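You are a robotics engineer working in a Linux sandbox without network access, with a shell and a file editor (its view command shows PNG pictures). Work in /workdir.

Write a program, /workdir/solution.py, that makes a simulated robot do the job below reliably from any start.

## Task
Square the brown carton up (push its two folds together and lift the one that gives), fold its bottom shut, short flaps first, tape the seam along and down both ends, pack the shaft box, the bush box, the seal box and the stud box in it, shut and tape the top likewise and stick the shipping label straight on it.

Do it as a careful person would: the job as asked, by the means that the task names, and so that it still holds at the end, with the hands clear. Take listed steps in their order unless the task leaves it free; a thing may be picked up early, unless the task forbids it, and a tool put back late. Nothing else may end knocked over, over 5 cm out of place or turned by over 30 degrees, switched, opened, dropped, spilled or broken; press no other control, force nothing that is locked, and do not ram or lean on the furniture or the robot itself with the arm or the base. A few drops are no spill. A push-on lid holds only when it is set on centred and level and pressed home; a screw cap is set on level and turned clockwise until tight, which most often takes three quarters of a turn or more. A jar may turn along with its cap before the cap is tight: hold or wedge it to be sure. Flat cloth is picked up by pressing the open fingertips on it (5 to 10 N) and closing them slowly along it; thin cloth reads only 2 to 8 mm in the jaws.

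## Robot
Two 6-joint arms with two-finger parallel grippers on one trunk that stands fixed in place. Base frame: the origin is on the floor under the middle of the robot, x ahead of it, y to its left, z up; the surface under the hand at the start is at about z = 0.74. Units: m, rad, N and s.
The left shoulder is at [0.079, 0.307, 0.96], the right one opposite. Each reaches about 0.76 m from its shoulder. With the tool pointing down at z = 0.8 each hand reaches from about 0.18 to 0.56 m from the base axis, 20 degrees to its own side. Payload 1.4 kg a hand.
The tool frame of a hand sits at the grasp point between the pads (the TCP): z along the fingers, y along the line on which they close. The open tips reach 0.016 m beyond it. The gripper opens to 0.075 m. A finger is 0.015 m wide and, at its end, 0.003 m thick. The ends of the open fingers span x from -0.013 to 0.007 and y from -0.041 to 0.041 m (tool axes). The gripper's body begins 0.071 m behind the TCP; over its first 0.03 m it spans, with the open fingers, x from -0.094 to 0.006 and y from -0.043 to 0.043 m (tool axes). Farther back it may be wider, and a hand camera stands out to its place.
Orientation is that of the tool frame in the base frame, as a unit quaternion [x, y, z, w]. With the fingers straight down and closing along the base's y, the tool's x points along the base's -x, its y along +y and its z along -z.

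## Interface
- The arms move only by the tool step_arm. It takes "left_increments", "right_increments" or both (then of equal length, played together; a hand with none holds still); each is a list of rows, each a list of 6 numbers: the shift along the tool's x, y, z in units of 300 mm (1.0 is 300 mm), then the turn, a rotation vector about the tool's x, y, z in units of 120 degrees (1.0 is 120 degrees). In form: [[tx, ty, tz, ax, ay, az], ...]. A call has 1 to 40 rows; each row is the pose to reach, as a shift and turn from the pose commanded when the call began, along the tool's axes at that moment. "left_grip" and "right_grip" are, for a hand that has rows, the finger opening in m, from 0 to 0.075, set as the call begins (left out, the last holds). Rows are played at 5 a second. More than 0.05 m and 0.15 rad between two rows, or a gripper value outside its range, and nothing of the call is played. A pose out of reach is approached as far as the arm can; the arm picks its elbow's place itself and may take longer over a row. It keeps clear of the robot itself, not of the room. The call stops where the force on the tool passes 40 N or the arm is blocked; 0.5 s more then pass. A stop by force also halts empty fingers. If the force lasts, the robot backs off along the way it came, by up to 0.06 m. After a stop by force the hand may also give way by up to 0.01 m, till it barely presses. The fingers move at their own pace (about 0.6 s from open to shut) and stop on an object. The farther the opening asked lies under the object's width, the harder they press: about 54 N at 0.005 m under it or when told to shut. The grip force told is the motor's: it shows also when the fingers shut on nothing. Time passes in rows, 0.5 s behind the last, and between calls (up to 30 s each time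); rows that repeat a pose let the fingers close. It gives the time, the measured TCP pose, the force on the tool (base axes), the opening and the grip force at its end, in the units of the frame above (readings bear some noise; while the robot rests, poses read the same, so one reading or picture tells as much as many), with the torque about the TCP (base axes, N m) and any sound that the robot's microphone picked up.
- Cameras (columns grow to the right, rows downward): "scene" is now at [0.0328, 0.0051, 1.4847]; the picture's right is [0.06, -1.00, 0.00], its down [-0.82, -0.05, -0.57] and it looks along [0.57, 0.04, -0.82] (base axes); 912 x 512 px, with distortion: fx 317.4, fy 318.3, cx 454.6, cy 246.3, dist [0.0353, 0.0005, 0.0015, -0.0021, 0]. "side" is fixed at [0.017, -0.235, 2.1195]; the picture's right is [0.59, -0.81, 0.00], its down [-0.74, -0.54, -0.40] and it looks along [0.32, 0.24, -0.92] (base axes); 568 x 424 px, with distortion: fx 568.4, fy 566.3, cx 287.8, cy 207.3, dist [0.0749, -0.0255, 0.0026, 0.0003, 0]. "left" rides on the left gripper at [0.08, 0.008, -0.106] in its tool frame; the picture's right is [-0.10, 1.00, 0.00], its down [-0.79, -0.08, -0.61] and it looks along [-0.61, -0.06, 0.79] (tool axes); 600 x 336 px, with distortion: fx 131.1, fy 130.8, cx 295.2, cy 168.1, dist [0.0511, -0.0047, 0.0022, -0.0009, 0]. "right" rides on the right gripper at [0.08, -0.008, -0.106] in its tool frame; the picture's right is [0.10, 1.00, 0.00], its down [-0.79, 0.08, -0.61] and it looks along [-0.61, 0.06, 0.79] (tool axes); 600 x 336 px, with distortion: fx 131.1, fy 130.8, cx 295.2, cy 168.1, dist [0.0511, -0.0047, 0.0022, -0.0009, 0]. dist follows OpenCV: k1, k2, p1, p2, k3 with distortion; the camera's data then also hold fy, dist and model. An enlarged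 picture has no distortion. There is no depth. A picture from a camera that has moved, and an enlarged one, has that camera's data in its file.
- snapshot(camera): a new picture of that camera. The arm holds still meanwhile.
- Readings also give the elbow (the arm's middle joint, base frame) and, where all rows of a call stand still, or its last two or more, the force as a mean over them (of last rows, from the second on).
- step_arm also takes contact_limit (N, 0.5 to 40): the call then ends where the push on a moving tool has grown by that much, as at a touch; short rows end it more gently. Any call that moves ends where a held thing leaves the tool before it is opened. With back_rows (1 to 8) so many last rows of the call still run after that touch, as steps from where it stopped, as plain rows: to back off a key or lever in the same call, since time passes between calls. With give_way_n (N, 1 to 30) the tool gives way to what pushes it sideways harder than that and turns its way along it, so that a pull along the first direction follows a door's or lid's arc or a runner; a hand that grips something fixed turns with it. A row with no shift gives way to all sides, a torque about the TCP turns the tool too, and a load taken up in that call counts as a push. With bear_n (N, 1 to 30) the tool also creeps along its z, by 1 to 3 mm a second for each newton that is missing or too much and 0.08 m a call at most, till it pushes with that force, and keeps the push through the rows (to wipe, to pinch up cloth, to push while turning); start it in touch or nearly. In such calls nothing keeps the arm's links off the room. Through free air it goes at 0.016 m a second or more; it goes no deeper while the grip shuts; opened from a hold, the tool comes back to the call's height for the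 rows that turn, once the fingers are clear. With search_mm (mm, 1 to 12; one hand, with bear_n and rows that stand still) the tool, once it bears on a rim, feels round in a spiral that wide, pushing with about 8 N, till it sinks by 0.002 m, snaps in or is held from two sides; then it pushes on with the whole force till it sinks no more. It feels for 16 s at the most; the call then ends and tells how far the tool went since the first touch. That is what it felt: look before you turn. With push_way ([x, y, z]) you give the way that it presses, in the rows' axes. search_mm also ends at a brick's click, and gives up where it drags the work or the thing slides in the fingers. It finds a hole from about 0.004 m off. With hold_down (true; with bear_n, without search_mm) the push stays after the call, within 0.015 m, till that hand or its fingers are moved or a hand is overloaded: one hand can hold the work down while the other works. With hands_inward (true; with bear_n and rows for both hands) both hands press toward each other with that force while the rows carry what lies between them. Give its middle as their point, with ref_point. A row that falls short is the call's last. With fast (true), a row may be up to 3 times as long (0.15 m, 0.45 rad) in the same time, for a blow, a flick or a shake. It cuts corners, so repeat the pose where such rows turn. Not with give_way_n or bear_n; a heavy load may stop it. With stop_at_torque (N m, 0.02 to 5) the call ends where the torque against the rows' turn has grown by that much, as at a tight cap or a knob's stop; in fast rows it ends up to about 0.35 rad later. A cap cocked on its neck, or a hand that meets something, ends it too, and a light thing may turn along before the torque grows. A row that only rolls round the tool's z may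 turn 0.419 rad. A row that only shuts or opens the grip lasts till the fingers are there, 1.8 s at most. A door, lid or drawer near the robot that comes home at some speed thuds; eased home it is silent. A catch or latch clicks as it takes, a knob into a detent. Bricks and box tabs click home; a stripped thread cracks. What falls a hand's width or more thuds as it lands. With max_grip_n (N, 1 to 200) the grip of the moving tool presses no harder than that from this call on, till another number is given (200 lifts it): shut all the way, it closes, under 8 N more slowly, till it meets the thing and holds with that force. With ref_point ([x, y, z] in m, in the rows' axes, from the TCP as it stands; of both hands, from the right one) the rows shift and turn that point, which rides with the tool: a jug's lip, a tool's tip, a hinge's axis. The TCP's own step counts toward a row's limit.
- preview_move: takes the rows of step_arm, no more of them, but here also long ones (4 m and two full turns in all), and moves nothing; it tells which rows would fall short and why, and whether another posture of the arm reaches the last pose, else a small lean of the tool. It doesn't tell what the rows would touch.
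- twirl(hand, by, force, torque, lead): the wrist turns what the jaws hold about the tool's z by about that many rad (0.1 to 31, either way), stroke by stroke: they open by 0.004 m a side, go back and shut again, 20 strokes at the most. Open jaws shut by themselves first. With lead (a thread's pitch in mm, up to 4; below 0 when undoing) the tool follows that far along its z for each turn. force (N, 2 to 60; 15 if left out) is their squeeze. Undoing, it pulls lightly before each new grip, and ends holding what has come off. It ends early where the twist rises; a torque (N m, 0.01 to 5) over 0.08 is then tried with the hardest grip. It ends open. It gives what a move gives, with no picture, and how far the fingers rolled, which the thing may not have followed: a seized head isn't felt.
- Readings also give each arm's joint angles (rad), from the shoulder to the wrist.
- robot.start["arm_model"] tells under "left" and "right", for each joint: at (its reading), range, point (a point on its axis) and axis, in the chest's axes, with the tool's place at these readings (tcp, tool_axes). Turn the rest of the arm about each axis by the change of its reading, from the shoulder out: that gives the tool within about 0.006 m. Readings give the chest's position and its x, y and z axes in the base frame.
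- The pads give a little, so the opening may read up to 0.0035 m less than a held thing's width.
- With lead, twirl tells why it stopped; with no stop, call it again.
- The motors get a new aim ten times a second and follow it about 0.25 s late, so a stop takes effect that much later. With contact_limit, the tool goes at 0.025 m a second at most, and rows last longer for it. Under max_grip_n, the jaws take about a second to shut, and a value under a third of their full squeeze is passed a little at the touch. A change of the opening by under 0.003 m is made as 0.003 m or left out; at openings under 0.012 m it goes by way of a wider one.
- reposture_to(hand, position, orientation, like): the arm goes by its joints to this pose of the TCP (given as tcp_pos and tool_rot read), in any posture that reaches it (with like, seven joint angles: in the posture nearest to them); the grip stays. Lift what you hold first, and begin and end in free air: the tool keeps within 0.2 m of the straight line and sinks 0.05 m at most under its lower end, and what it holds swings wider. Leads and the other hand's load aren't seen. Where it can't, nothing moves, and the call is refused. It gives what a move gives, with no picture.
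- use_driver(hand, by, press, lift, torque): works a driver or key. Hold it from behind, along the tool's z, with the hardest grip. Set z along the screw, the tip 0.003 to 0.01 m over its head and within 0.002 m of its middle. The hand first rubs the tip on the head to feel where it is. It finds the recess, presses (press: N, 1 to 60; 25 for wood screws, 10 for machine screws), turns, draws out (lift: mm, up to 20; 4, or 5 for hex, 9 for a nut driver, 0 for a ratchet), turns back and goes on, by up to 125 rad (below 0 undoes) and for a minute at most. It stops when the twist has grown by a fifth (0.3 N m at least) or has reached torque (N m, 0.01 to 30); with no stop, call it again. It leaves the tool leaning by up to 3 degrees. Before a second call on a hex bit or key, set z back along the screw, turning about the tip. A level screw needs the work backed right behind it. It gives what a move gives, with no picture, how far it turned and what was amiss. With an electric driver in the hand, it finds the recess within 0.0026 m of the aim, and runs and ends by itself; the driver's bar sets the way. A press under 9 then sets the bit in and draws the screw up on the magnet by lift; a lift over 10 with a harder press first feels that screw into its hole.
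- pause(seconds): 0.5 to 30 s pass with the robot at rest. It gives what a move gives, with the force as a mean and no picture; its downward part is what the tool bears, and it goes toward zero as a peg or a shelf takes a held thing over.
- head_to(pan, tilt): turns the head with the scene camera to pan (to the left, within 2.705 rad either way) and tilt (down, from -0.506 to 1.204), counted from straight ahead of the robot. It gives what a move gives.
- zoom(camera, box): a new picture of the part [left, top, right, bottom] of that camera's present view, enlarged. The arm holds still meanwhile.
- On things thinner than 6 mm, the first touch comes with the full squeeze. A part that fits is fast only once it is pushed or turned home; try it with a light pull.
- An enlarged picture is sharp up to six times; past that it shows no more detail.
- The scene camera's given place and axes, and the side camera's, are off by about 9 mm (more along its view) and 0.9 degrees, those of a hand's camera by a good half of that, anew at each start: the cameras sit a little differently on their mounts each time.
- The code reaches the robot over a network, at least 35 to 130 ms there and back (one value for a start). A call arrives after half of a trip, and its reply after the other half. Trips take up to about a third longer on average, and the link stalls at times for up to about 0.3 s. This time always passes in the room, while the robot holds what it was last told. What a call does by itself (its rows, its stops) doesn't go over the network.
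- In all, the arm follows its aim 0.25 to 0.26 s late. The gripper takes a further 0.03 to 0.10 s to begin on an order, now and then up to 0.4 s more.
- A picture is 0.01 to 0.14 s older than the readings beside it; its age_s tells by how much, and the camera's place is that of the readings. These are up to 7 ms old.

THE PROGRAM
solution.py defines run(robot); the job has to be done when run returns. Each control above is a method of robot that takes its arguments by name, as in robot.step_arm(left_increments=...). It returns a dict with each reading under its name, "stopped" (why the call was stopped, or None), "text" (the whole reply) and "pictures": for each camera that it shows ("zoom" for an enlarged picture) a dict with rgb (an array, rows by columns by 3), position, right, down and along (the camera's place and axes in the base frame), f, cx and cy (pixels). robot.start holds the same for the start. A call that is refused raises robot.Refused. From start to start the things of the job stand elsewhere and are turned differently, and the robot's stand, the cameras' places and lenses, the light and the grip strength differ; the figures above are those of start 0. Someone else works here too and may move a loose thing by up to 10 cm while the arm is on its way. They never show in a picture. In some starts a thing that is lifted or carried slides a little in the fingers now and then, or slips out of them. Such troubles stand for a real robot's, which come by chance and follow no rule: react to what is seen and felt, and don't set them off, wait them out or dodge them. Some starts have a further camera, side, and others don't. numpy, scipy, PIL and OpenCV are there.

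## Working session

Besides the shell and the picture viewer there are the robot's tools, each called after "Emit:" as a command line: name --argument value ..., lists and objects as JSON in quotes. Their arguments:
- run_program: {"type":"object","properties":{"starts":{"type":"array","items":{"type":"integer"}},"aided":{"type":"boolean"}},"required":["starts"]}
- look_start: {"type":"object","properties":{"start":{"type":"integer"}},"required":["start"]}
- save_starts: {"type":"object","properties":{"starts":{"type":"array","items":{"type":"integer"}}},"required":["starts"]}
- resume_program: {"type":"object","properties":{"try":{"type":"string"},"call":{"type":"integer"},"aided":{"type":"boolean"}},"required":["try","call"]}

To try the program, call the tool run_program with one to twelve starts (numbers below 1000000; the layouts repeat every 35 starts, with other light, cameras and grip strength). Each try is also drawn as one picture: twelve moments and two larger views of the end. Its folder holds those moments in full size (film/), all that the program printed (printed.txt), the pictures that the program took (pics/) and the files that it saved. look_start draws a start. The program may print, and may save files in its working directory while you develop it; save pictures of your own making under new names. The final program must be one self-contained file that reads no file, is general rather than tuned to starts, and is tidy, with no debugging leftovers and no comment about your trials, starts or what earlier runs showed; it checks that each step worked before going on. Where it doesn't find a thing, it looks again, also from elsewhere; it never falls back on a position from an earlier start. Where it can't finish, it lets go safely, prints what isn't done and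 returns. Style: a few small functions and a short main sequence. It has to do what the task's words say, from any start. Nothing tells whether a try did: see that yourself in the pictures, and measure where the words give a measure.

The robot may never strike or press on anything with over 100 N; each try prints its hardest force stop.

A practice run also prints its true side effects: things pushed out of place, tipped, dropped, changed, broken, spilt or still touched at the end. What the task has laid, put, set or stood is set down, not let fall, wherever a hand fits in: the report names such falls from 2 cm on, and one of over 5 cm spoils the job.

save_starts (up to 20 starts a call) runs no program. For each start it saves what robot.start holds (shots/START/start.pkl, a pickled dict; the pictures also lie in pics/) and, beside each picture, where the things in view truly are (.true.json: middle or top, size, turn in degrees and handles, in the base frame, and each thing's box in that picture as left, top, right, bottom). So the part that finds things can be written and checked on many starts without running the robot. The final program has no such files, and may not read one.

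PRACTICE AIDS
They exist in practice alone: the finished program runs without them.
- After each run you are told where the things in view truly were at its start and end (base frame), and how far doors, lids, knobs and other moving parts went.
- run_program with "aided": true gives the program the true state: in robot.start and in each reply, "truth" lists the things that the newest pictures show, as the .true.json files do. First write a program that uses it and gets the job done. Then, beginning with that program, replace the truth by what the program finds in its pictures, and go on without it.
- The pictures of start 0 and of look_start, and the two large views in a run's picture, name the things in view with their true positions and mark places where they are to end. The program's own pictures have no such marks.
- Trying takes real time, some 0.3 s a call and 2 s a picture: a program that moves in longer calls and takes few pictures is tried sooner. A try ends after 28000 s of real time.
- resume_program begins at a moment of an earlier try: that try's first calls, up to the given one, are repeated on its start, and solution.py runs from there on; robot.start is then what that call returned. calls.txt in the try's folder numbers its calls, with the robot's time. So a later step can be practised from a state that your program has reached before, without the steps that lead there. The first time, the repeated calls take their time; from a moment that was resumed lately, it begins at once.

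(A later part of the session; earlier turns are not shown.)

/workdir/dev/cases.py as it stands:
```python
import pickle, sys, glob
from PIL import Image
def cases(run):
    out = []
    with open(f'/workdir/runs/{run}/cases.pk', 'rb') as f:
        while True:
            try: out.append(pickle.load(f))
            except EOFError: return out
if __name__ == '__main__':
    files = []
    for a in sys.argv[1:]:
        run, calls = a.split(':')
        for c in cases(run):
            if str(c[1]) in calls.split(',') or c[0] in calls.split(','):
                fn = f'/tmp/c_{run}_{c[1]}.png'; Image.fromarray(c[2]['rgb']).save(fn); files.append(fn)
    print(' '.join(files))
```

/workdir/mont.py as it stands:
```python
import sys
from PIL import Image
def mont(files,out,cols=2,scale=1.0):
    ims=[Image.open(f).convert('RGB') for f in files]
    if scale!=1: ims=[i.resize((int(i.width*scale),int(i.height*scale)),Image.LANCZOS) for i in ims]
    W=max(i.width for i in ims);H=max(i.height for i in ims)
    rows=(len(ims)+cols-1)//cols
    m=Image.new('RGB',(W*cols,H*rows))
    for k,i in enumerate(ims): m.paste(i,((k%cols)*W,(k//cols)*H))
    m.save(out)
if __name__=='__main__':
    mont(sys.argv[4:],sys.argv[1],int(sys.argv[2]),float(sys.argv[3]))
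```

```bash
cd /workdir; grep -v "match\|^roll\| bend\|roller\| box (\|left in the\|^  File\|^    \|~~" runs/084_start139/o.txt | awk '/== 3/{p=1} p' | cut -c1-170 | awk '/^tube/{t=$0; next} /^hover/{print t} {print}' | head -120; for s in 93 87 105 109 111 112 117 120 123 126 131; do echo $s $(grep "^crack\|^hover" runs/084_start$s/o.txt | awk '/hover/{printf " | L%.1f:", ($4-0.74)*1000} /crack/{printf " %s/%s", $2, $3}'); done
```

```text
== 3 squaring the carton: call 151 t 256 cpu 45 real 1049
tube (0.382 0.184 16) 2.0 off [-0.8 -1.7  0.   0.1] 0.3
hover 0.001790097423302715 9.999999999999072e-05 0.7383939875547343
crack 2.0 -115.4
tube (0.379 0.179 17) 2.0 off [ 0.4 -3.1  0.   0.1] -0.1
hover 0.0010294372515228228 0.0004999999999999467 0.7384042291919494
crack 2.0 -7.1
crack 2.0 -35.9
tube (0.380 0.179 17) 2.0 off [ 0.1 -3.2  0.   0.3] -0.2
hover 0.0007507575950825834 0.0007999999999999136 0.7383690873091269
crack 2.0 -116.8
tube (0.380 0.180 17) 2.0 off [-0.2 -4.1  0.  -0.1] 0.7
hover 0.0008900974233027031 0.0001999999999999797 0.7382603369893562
crack 2.0 -108.6
tube (0.378 0.180 18) 2.0 off [-0.3 -4.2  0.   0.3] 0.1
hover 0.00032943725152278884 -9.999999999998725e-05 0.7383129484672212
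crack 10.0 -7.7
crack 13.9 -1.6
RETRY 294 the carton could not be squared None
tube (0.377 0.190 18) 2.0 off [-1.6  3.1  0.   0.1] -1.0
hover 0.001790097423302715 1.734723475976807e-18 0.7383138840302432
crack 2.0 -117.7
tube (0.379 0.181 18) 2.0 off [-0.7 -4.   0.   0.3] 0.3
hover 0.0005294372515227668 0.0004000000000000687 0.7384367438894452
crack 10.0 -7.2
crack 14.3 -1.6
tube (0.377 0.191 17) 2.0 off [ 0.1 -3.   0.  -0. ] -0.2
hover 0.0016507575950824842 0.0004000000000000687 0.7381333260039579
crack 2.0 -116.7
tube (0.379 0.185 17) 2.0 off [-0.6 -3.7  0.  -0.1] 0.4
hover 0.0006900974233027251 9.999999999999072e-05 0.7385948194709544
crack 2.0 -116.6
tube (0.380 0.178 17) 2.0 off [-0.1 -2.6  0.   0.6] -0.8
hover 0.0007294372515228558 0.0004999999999999467 0.7382300758799726
crack 2.0 -6.8
crack 2.0 1.1
RETRY 409 the carton could not be squared None
tube (0.380 0.190 17) 2.0 off [-0.6 -3.5  0.   0.5] 0.2
hover 0.001490097423302637 -0.0003999999999999542 0.7384106263832271
crack 2.0 -117.8
tube (0.381 0.181 17) 2.0 off [-0.3 -4.3  0.  -0.2] 0.8
hover 0.0008294372515228448 -0.00030000000000007625 0.738118890956755
crack 9.7 -7.7
crack 13.1 -1.2
tube (0.381 0.191 16) 2.0 off [ 0.6 -2.4  0.  -0. ] -0.5
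hover 0.002250757595082529 1.734723475976807e-18 0.7385070172911239
crack 2.0 -115.9
tube (0.378 0.183 18) 2.0 off [-2.1  2.8  0.   0.3] -0.7
hover 0.000990097423302692 0.0002999999999999687 0.7385064783807249
crack 10.4 -14.0
crack 16.1 -7.9
crack 23.9 -11.0
crack 52.7 -41.0
lift 75 74.0 [-0.005  0.004  0.031] [-0.001 -0.002  0.   ] 0.323
lift 105 105.0 [-0.01   0.017  0.04 ] [-0.002 -0.002  0.   ] 0.261
lift 120 121.0 [-0.012  0.025  0.042] [-0.002 -0.002  0.   ] 0.223
lift 130 135.0 [-0.011  0.015  0.034] [-0.002 -0.002  0.   ] 0.199
  VISION BAD tube 514
== 4 turning it bottom up: call 514 t 830 cpu 91 real 2941
  VISION BAD tube 515
lift 75 120.6 [-0.008  0.01   0.001] [ 0.001 -0.003  0.001] 0.298
lift 105 128.2 [-0.006  0.006 -0.003] [-0.001 -0.003  0.   ] 0.239
lift 120 135.0 [-0.006  0.005  0.004] [-0.001 -0.003  0.001] 0.207
lift 130 135.0 [-0.004  0.005  0.021] [-0.001 -0.003  0.   ] 0.195
turn 1 0.01489167894365484 {'right': -90, 'left': -60}
 gives {'left': np.float64(-0.00129117481487034), 'right': np.float64(-0.004231107295291615)}
 turning (array([ 0.005, -0.003,  0.112]), 90, 'axis', array([-1.   , -0.021, -0.01 ]), [array([ 0.002,  0.119, -0.008]), array([ 0.005, -0.116, -0.004])])
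 turning (array([ 0.012, -0.001,  0.192]), 85, 'axis', array([-0.668, -0.056,  0.742]), [array([-0.   ,  0.12 , -0.007]), array([ 0.006, -0.114, -0.007])])
 turning (array([ 0.014, -0.001,  0.167]), 83, 'axis', array([-0.079, -0.016,  0.997]), [array([-0.005,  0.12 , -0.004]), array([-0.002, -0.114, -0.009])])
 turning (array([ 0.014, -0.002,  0.139]), 83, 'axis', array([-0.032,  0.   ,  1.   ]), [array([-0.005,  0.119, -0.003]), array([-0.001, -0.115, -0.007])])
has_turned True [0. 0. 1.] 83
== 5 folding the short bottom flaps: call 543 t 908 cpu 94 real 3199
carton bottom open (0.410 0.123 24) 0.876 83 off [ 2.5 -1.1  0.   1.8] {'far': 0, 'left': 0, 'right': 0} [0, 3, 4, 0] skew -7.4
turn 0 -0.045617020383273955 {'right': -90, 'left': -90}
RETRY 544 the carton stands where it cannot be turned None
carton bottom open (0.409 0.122 24) 0.876 83 off [2.7 0.9 0.  1.6] {'far': 0, 'left': 0, 'near': 0, 'right': 0} [2, 0, 3, 1] skew -7.7
turn 0 -0.045231561225676245 {'right': -90, 'left': -90}
RETRY 550 the carton stands where it cannot be turned None
carton bottom open (0.409 0.122 24) 0.876 83 off [4.  1.2 0.  1.2] {'far': 0, 'left': 0, 'near': 0, 'right': 0} [1, 1, 4, 0] skew -7.4
turn 0 -0.043620358105972805 {'right': -90, 'left': -90}
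<run_path>.Trouble: the carton stands where it cannot be turned

93 | L0.9: 11.3/-8.0 26.7/-9.6 39.5/-20.8 60.7/-49.5
87 | L-0.9: 12.5/-8.8 29.4/-12.7 41.9/-24.4 60.8/-50.7
105 | L-0.4: 10.8/-7.4 27.2/-9.9 39.0/-20.0 60.9/-49.5
109 | L0.6: 10.5/-7.5 28.3/-11.6 40.8/-23.3 60.7/-51.5
111 | L-0.4: 14.2/-8.7 26.3/-9.7 37.5/-19.3 57.5/-45.2
112 | L0.1: 10.3/-6.6 25.5/-8.1 38.9/-19.1 59.2/-46.4
117 | L-5.2: 13.9/-8.4 28.5/-9.9 40.6/-20.6 59.5/-45.9
120 | L-0.4: 2.0/-11.7 2.0/-43.0 | L-0.4: 9.6/-6.7 18.5/-4.0 | L-0.3: 12.5/-8.1 27.7/-10.3 39.1/-20.4 59.4/-47.6
123 | L3.9: 10.1/-5.4 28.2/-11.7 40.5/-23.2 60.9/-51.8
126 | L1.9: 10.1/-7.7 28.0/-11.3 41.5/-24.1 62.3/-53.7
131 | L-1.6: 12.4/-8.3 28.5/-11.3 41.1/-22.6 61.4/-50.9
```

```bash
cd /workdir; python3 mont.py /workdir/v/a.png 3 0.5 $(python3 dev/cases.py 084_start109:178,182,186,218,222,226 084_start105:427,431,435)
```

```text
(no output)
```

View /workdir/v/a.png

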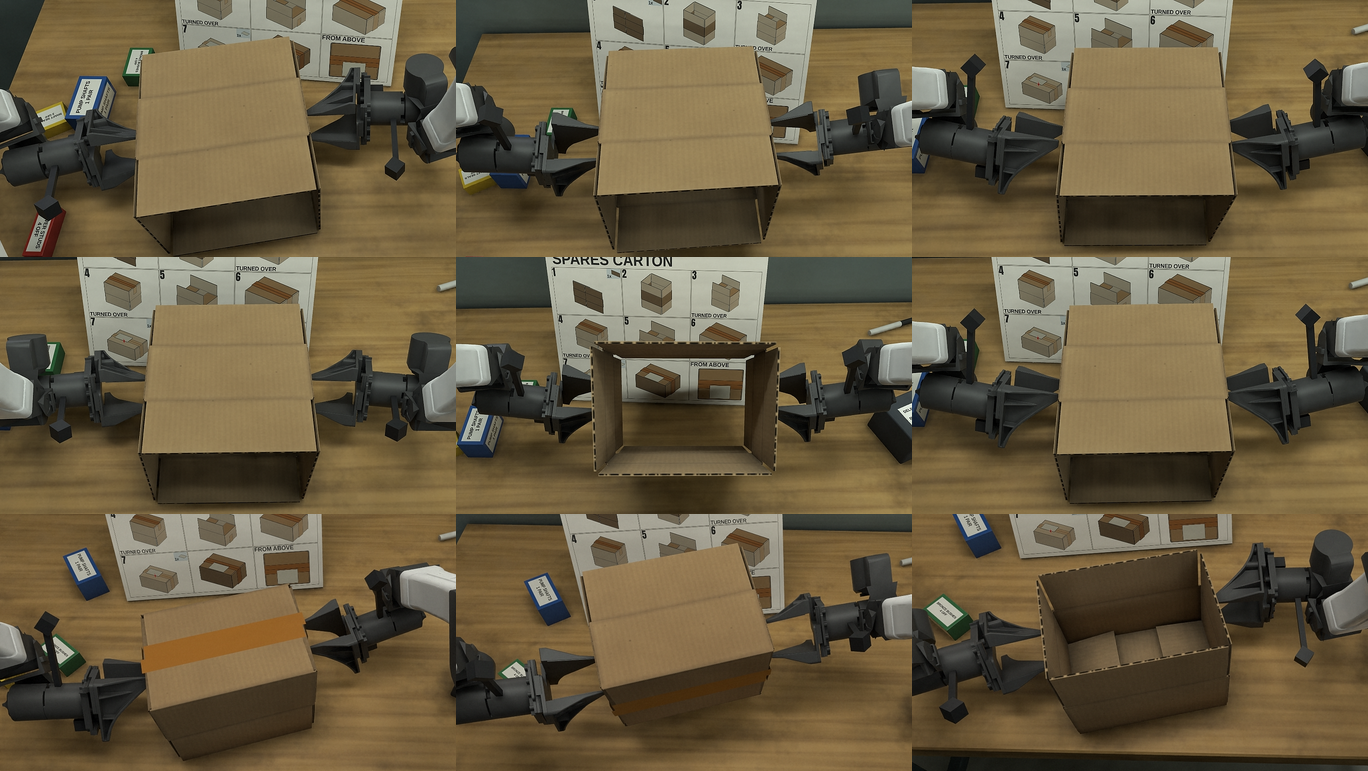

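```bash
cd /workdir; cat dev/tr.sh; echo; sh dev/tr.sh 084 139 158 166 200; echo; sh dev/tr.sh 084 139 186 200 200; echo; sh dev/tr.sh 084 139 280 292 200; echo; sh dev/tr.sh 084 139 488 500 200; echo GOOD; grep -n "crack_open" runs/084_start131/t.txt | cut -c1-200
```

```text
#!/bin/bash
# tr.sh RUN START FROM TO
awk -v a=$3 -v b=$4 '$1>=a && $1<=b' /workdir/runs/$1_start$2/t.txt | sed -E 's/<_run_code//; s/<_run_module_as_main//; s/bend_long_flaps/BL/; s/fold_long_flaps/FL/; s/fold_short_flaps/FS/; s/square_up/SQ/; s/, /,/g; s/insist<//; s/ +$//' | cut -c1-${5:-170}

159 264 travel<meet_folds<crack_open C[406,102,748]/16/90 bw=178 L[-3,221,37]F[0,-1,-1]o0
160 270 travel<meet_folds<crack_open C[406,102,748]/16/90 bw=178 R[-1,-224,38]F[0,0,0]o6
161 271 track<meet_folds<crack_open C[406,102,748]/16/90 bw=178 L[-2,221,14]F[0,-1,-1]o0 R[1,-224,19]F[0,0,-1]o6
162 272 meet_folds<crack_open<SQ C[406,102,748]/16/90 bw=178 L[-2,223,-2]F[0,-1,-7]o0 R[1,-225,2]F[0,0,-3]o6
163 273 track<meet_folds<crack_open C[406,102,748]/16/90 bw=178 R[0,-224,3]F[-1,0,0]o6
164 274 track<meet_folds<crack_open C[406,102,748]/16/90 bw=178 R[-1,-217,4]F[0,2,-1]o6
165 277 meet_folds<crack_open<SQ C[402,115,748]/15/90 bw=178 L[-7,205,0]F[0,-8,-4]o0 R[-2,-195,9]F[0,7,0]o6
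166 280 press_folds<crack_open<SQ C[410,68,748]/17/90 bw=178 L[-9,207,15]F[0,0,0]o0 R[-20,-72,67]F[0,-1,0]o6

188 313 travel<retire<sightings C[405,96,748]/17/90  L[-39,569,243]F[0,0,1]o0
194 318 travel<meet_folds<crack_open C[405,96,748]/17/90 bw=178 L[-2,222,37]F[0,-1,-1]o0
195 324 travel<meet_folds<crack_open C[405,96,748]/17/90 bw=178 R[-1,-224,39]F[0,0,0]o10
196 325 track<meet_folds<crack_open C[405,96,748]/17/90 bw=178 L[-2,222,14]F[0,-1,-2]o0 R[0,-223,19]F[0,0,-1]o10
197 327 meet_folds<crack_open<SQ C[405,96,748]/17/90 bw=178 L[-2,224,-2]F[0,-1,-7]o0 R[1,-226,3]F[0,0,-3]o10
198 328 track<meet_folds<crack_open C[405,96,748]/17/90 bw=178 R[1,-227,4]F[0,0,0]o10
199 329 track<meet_folds<crack_open C[405,96,748]/17/90 bw=178 R[2,-219,5]F[0,2,-1]o10
200 332 meet_folds<crack_open<SQ C[403,106,749]/16/90 bw=178 L[-11,206,0]F[1,-6,-3]o0 R[-2,-189,10]F[0,6,0]o10

283 451 travel<meet_folds<crack_open C[404,97,748]/18/90 bw=178 L[-2,220,37]F[0,0,-1]o0
284 457 travel<meet_folds<crack_open C[404,97,748]/18/90 bw=178 R[-1,-225,36]F[0,-1,1]o10
285 458 track<meet_folds<crack_open C[404,97,748]/18/90 bw=178 L[-3,221,14]F[0,-1,-2]o0 R[3,-227,20]F[0,0,-1]o10
286 460 meet_folds<crack_open<SQ C[404,97,748]/18/90 bw=178 L[-3,223,-2]F[0,-1,-7]o0 R[0,-227,2]F[0,0,-3]o10
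287 461 track<meet_folds<crack_open C[404,97,748]/18/90 bw=178 R[0,-226,4]F[0,0,-1]o10
288 462 track<meet_folds<crack_open C[404,97,748]/18/90 bw=178 R[-1,-218,4]F[0,2,-2]o10
289 464 meet_folds<crack_open<SQ C[401,108,748]/17/90 bw=178 L[-8,205,0]F[0,-7,-3]o0 R[-3,-189,10]F[0,6,0]o10
290 468 press_folds<crack_open<SQ C[399,109,760]/16/90 bw=170 L[-7,202,0]F[0,-16,-6]o0 R[-4,-183,37]F[0,17,0]o11
291 470 press_folds<crack_open<SQ C[400,112,779]/17/90 bw=166 L[-8,200,0]F[0,-7,-3]o0 R[-3,-184,79]F[0,7,0]o10
292 473 press_folds<crack_open<SQ C[403,107,749]/18/90 bw=178 L[-6,207,-1]F[0,0,-1]o0 R[-4,-196,27]F[0,0,0]o10

489 758 travel<retire<sightings C[404,100,748]/18/90  L[-32,569,243]F[0,0,0]o0
495 763 travel<meet_folds<crack_open C[404,100,748]/18/90 bw=178 L[-1,228,37]F[0,-1,-2]o0
496 768 travel<meet_folds<crack_open C[404,100,748]/18/90 bw=178 R[-2,-216,36]F[0,-1,1]o6
497 770 track<meet_folds<crack_open C[404,100,748]/18/90 bw=178 L[-2,229,14]F[0,-1,-2]o0 R[1,-217,19]F[0,0,-1]o6
498 771 meet_folds<crack_open<SQ C[404,100,748]/18/90 bw=178 L[-3,232,-2]F[0,-1,-7]o0 R[0,-218,2]F[0,0,-3]o6
499 772 track<meet_folds<crack_open C[404,100,748]/18/90 bw=178 R[0,-219,2]F[0,0,-1]o6
500 773 track<meet_folds<crack_open C[404,100,748]/18/90 bw=178 R[1,-211,4]F[0,2,-2]o6
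GOOD
66:121 188 travel<meet_folds<crack_open C[445, 55, 748]/10/90 bw=178 L[-4, 220, 33]F[0, 1, 1]o0   
67:122 194 travel<meet_folds<crack_open C[445, 55, 748]/10/90 bw=178 R[6, -224, 41]F[0, 0, -1]o6   
68:123 195 track<meet_folds<crack_open C[445, 55, 748]/10/90 bw=178 L[-1, 221, 14]F[0, 0, -1]o0 R[5, -224, 19]F[0, 0, -1]o6   
69:124 196 meet_folds<crack_open<square_up C[445, 55, 748]/10/90 bw=178 L[-2, 224, -2]F[0, 0, -7]o0 R[4, -225, 3]F[0, 0, -3]o6   
70:125 198 track<meet_folds<crack_open C[445, 55, 748]/10/90 bw=178 R[4, -224, 4]F[0, 0, -1]o6   
71:126 199 track<meet_folds<crack_open C[445, 55, 748]/10/90 bw=178 R[4, -215, 4]F[0, 2, -1]o6   
72:127 201 meet_folds<crack_open<square_up C[444, 73, 749]/10/90 bw=178 L[-3, 201, 0]F[0, -8, -4]o0 R[-2, -203, 8]F[0, 8, 0]o6   
73:128 205 press_folds<crack_open<square_up C[444, 75, 763]/10/90 bw=168 L[-5, 198, 0]F[0, -17, -7]o0 R[-1, -197, 38]F[-1, 19, -1]o5   
74:129 207 press_folds<crack_open<square_up C[442, 83, 785]/10/90 bw=152 L[-4, 191, 0]F[0, -8, -4]o0 R[-1, -193, 81]F[0, 7, 0]o6   
75:130 208 press_folds<crack_open<square_up C[441, 94, 800]/10/90 bw=139 L[-5, 181, 0]F[0, -5, -3]o0 R[-1, -184, 113]F[0, 4, -1]o6   
76:131 211 press_folds<crack_open<square_up C[436, 115, 818]/10/90 bw=119 L[-4, 159, 0]F[0, -4, -3]o0 R[-2, -161, 150]F[0, 3, -1]o6   
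```

```bash
cd /workdir; sh dev/tr.sh 084 93 424 466 170; grep -v "match" runs/084_start117/o.txt | awk '/== 18/{p=1} p' | cut -c1-200 | head -30
```

```text
425 692 turn_over<turn_taped<attempt C[462,141,829]/16/90 bbf=90 bw=92 fbf=90 lbf=95 rbf=99 L[-34,162,109]F[1,-1,-1]o50 R[-43,-164,114]F[0,0,-2]o50
428 700 travel<slide<drag C[462,141,829]/16/90 bbf=90 btf=6 bw=92 lbf=95 rbf=99 L[1,107,209]F[0,0,-1]o0
429 706 travel<slide<drag C[462,141,829]/16/90 bbf=90 btf=6 bw=92 lbf=95 rbf=99 R[2,-94,215]F[0,0,-2]o0
430 707 track<slide<drag C[462,141,829]/16/90 bbf=90 btf=6 bw=92 lbf=95 rbf=99 L[1,107,193]F[0,-1,-2]o0 R[1,-95,188]F[0,0,0]o0
431 708 track<slide<drag C[462,141,829]/16/90 bbf=90 btf=6 bw=92 lbf=95 rbf=99 L[-1,105,189]F[0,-1,-2]o0 R[0,-95,190]F[0,0,0]o0
432 710 slide<drag<slide_shut C[462,141,829]/16/90 bbf=90 btf=6 bw=92 lbf=95 rbf=99 L[-2,107,177]F[0,0,-7]o0 R[0,-95,185]F[1,1,-9]o0
433 711 track<slide<drag C[449,137,835]/17/82 bbf=90 btf=6 bw=92 lbf=95 rbf=99 L[-15,106,181]F[-1,-1,-10]o0 R[-16,-97,189]F[-2,0,-8]o0
434 713 track<slide<drag C[436,132,839]/17/74 bbf=90 btf=6 bw=92 lbf=95 rbf=99 L[-26,107,182]F[0,-2,-12]o0 R[-30,-96,189]F[-1,-1,-8]o0
435 713 track<slide<drag C[436,132,839]/17/73 bbf=90 btf=6 bw=92 lbf=95 rbf=99 L[-27,106,182]F[1,-3,-12]o0 R[-30,-98,189]F[-1,-2,-8]o0
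436 715 shift<slide<drag C[479,144,829]/17/90 bbf=90 btf=6 bw=92 fbf=90 lbf=95 rbf=99 L[-72,108,230]F[0,0,1]o0 R[-74,-98,244]F[1,0,-1]o0
438 717 travel<slide<drag C[479,144,829]/17/90 bbf=90 btf=6 bw=92 fbf=90 lbf=95 rbf=99 L[-3,106,209]F[0,0,-1]o0
439 718 travel<slide<drag C[479,144,829]/17/90 bbf=90 btf=6 bw=92 fbf=90 lbf=95 rbf=99 R[-29,-88,214]F[1,0,-1]o0
440 719 track<slide<drag C[479,144,829]/17/90 bbf=90 btf=6 bw=92 fbf=90 lbf=95 rbf=99 L[-1,106,193]F[0,0,-2]o0 R[-31,-88,188]F[0,0,0]o0
441 720 track<slide<drag C[479,144,829]/17/90 bbf=90 btf=6 bw=92 fbf=90 lbf=95 rbf=99 L[-1,108,188]F[0,0,-1]o0 R[-29,-90,190]F[0,0,0]o0
442 722 slide<drag<slide_shut C[479,144,829]/17/90 bbf=90 btf=6 bw=92 fbf=90 lbf=95 rbf=99 L[-3,109,177]F[0,0,-7]o0 R[-29,-88,185]F[1,0,-9]o0
443 723 track<slide<drag C[466,140,835]/17/82 bbf=90 btf=6 bw=92 fbf=90 lbf=95 rbf=99 L[-16,108,181]F[0,-1,-10]o0 R[-43,-86,185]F[-1,0,-8]o0
444 724 track<slide<drag C[461,139,837]/17/79 bbf=90 btf=6 bw=92 fbf=90 lbf=95 rbf=99 L[-21,108,182]F[0,-1,-11]o0 R[-47,-87,185]F[-1,-1,-7]o0
445 725 track<slide<drag C[450,136,840]/17/72 bbf=90 btf=6 bw=92 fbf=90 lbf=95 rbf=99 L[-30,108,182]F[2,-2,-13]o0 R[-59,-91,180]F[-1,-1,-6]o0
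446 726 track<slide<drag C[441,133,841]/17/66 bbf=90 btf=6 bw=92 fbf=90 lbf=95 rbf=99 L[-38,108,180]F[2,-2,-12]o0 R[-71,-93,172]F[0,-1,-5]o0
447 727 track<slide<drag C[441,133,841]/17/66 bbf=90 btf=6 bw=92 fbf=90 lbf=95 rbf=99 L[-36,109,180]F[3,-2,-12]o0 R[-74,-97,170]F[2,0,-7]o0
448 728 shift<slide<drag C[500,150,829]/17/90 bbf=90 btf=6 bw=92 fbf=90 lbf=95 rbf=99 L[-100,110,227]F[0,0,1]o0 R[-135,-96,217]F[0,0,1]o0
450 731 travel<slide<drag C[500,150,829]/17/90 bbf=90 btf=6 bw=92 fbf=90 lbf=95 rbf=99 L[-1,102,210]F[0,-1,-1]o0
451 732 travel<slide<drag C[500,150,829]/17/90 bbf=90 btf=6 bw=92 lbf=95 rbf=99 R[-29,-96,209]F[0,0,0]o0
452 733 track<slide<drag C[500,150,829]/17/90 bbf=90 btf=6 bw=92 lbf=95 rbf=99 L[1,101,193]F[0,-1,-2]o0 R[-29,-96,190]F[0,0,0]o0
453 734 track<slide<drag C[500,150,829]/17/90 bbf=90 btf=6 bw=92 lbf=95 rbf=99 L[0,100,189]F[0,-1,-2]o0 R[-27,-94,196]F[1,0,-2]o0
454 736 slide<drag<slide_shut C[500,150,829]/17/90 bbf=90 btf=6 bw=92 lbf=95 rbf=99 L[-2,102,177]F[0,0,-7]o0 R[-29,-94,185]F[1,0,-9]o0
455 737 track<slide<drag C[485,146,836]/17/80 bbf=90 btf=6 bw=92 lbf=95 rbf=99 L[-16,102,182]F[-1,0,-10]o0 R[-46,-91,185]F[-1,0,-7]o0
456 738 track<slide<drag C[472,142,839]/17/73 bbf=90 btf=6 bw=92 lbf=95 rbf=99 L[-27,102,182]F[1,0,-11]o0 R[-56,-91,181]F[-1,0,-7]o0
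457 739 track<slide<drag C[457,137,842]/17/64 bbf=90 btf=6 bw=92 lbf=95 rbf=99 L[-38,104,179]F[3,0,-11]o0 R[-66,-92,174]F[0,0,-6]o0
458 740 track<slide<drag C[452,135,841]/13/52 bbf=90 btf=6 bw=92 lbf=94 rbf=99 L[-56,104,169]F[2,1,-6]o0 R[-79,-98,160]F[1,0,-4]o0
459 741 track<slide<drag C[468,140,838]/9/44 bbf=90 btf=6 bw=92 lbf=94 rbf=98 L[-63,105,160]F[1,0,-2]o0 R[-83,-106,151]F[1,0,-2]o0
460 743 shift<slide<drag C[439,137,821]/8/23 bbf=90 btf=6 bw=92 lbf=94 rbf=98 L[-38,103,208]F[0,0,1]o0 R[-53,-109,200]F[0,0,0]o0
462 747 travel<retire<sightings C[465,147,792]/13/0 bbf=90 btf=6 bw=92 fbf=90 lbf=93 L[-146,534,247]F[0,0,-1]o0
464 752 travel<retire<sightings C[464,147,792]/13/0  R[-431,-702,238]F[-1,1,3]o0
466 758 travel<turn_over<turn_taped C[466,148,792]/13/0 bbf=90 btf=6 bw=92 fbf=90 lbf=93 rbf=97 L[-26,144,97]F[0,-2,-1]o35
== 18 sticking the label on: call 968 t 1491 cpu 133 real 6030
carton top shut (0.405 0.042 32) 0.792 89 off [ 2.8 -0.   0.  -0.5] {'left': 90, 'near': 90, 'far': 90, 'right': 90} [] skew 0.3
carton top shut (0.395 0.066 28) 0.792 89 off [ 1.5 -1.1  0.  -0.6] {'left': 90, 'near': 90, 'far': 90, 'right': 90} [] skew 0.5
carton top shut (0.403 0.117 9) 0.792 89 off [ 1.7 -2.3  0.  -1.2] {'left': 90, 'near': 90, 'far': 90, 'right': 90} [] skew 1.0
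label plan 50 -45 -90 [0.449 0.121 0.847] 97.85554819567378 30
label (0.262 -0.372 -34) off [ 0.9 -0.9  0.   0. ]
wall -0.02528520774237608
laid (0.438 0.119 105) 30 [0.844, 0.899] off [22.1  0.3  0.  19.9] true from aim [-11.2  -1.9   0.    7.1]
  VISION BAD laid 1027
laid (0.436 0.127 82) 25 [0.845, 0.891] off [14.8  0.5  0.  16.4] true from aim [-13.2   6.1   0.  -15.9]
  VISION BAD laid 1035
== 19 pressing the label down: call 1041 t 1602 cpu 139 real 6482
laid (0.435 0.116 83) 0 [0.844, 0.845] off [-0.  -1.1  0.  -0.1] true from aim [-14.2  -4.9   0.  -14.9]
RETRY 1044 the label does not sit straight on the carton None
laid (0.435 0.116 83) 0 [0.844, 0.845] off [-0.  -1.1  0.  -0.1] true from aim [-14.2  -4.9   0.  -14.9]
RETRY 1046 the label does not sit straight on the carton None
laid (0.435 0.116 83) 0 [0.844, 0.845] off [-0.  -1.1  0.  -0.1] true from aim [-14.2  -4.9   0.  -14.9]
Traceback (most recent call last):
  File "solution.py", line 2649, in run_
    try: attempt(rig, step)
         ~~~~~~~^^^^^^^^^^^
  File "solution.py", line 2595, in attempt
    return step(rig)
  File "solution.py", line 2548, in smooth_label
    lies, R = check_label(rig), rig.places['pressing'][:3, :3]
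              ~~~~~~~~~~~^^^^^
  File "solution.py", line 2543, in check_label
    raise Trouble('the label does not sit straight on the carton')
<run_path>.Trouble: the label does not sit straight on the carton
```

```bash
cd /workdir; ls; wc -l src/*.py; cat build.py
```

```text
build.py
dev
mont.py
pics
runs
shots
solution.py
src
src_078
src_081
src_083
src_084
src_085
start0
tools_ov.py
v
   290 src/a_kin.py
   202 src/b_rig.py
    56 src/c_things.py
   641 src/d_see.py
  1288 src/e_job.py
  2477 total
"""build.py final | [aid] [RUN FIRST] [to LAST] [+file]"""
import sys, glob, pickle, re
a = sys.argv[1:]
parts = sorted(glob.glob('/workdir/src/*.py'))
text = lambda fs: ''.join(open(f).read() for f in fs)
if a == ['final']:
    s = re.sub(r'^ *log\(.*\n', '', text(parts), flags=re.M)
else:
    extra = [x[1:] for x in a if x[0] == '+']; a = [x for x in a if x[0] != '+']
    aid = 'aid' in a; a = [x for x in a if x != 'aid']; last = 99
    if 'to' in a: last = int(a[a.index('to') + 1]); a = a[:a.index('to')]
    run = (a[0] if '_' in a[0] else glob.glob(f'/workdir/runs/{int(a[0]):03d}_*')[0].split('/')[-1]) if a else None; first = int(a[1]) if a else 0
    k = next(i for i, f in enumerate(parts) if 'e_job' in f)
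    s = text(parts[:k] + ['/workdir/dev/aid.py'] * aid + parts[k:] + ['/workdir/dev/debug.py'] + extra) + f'FROM, FIRST, LAST = {run!r}, {first}, min({last}, len(STEPS) - 1)\n'
    if run: print(run, 'call', pickle.loads(pickle.load(open(f'/workdir/runs/{run}/steps.pk', 'rb'))[first])['n'])
open('/workdir/solution.py', 'w').write(s); compile(s, 'solution.py', 'exec')
```

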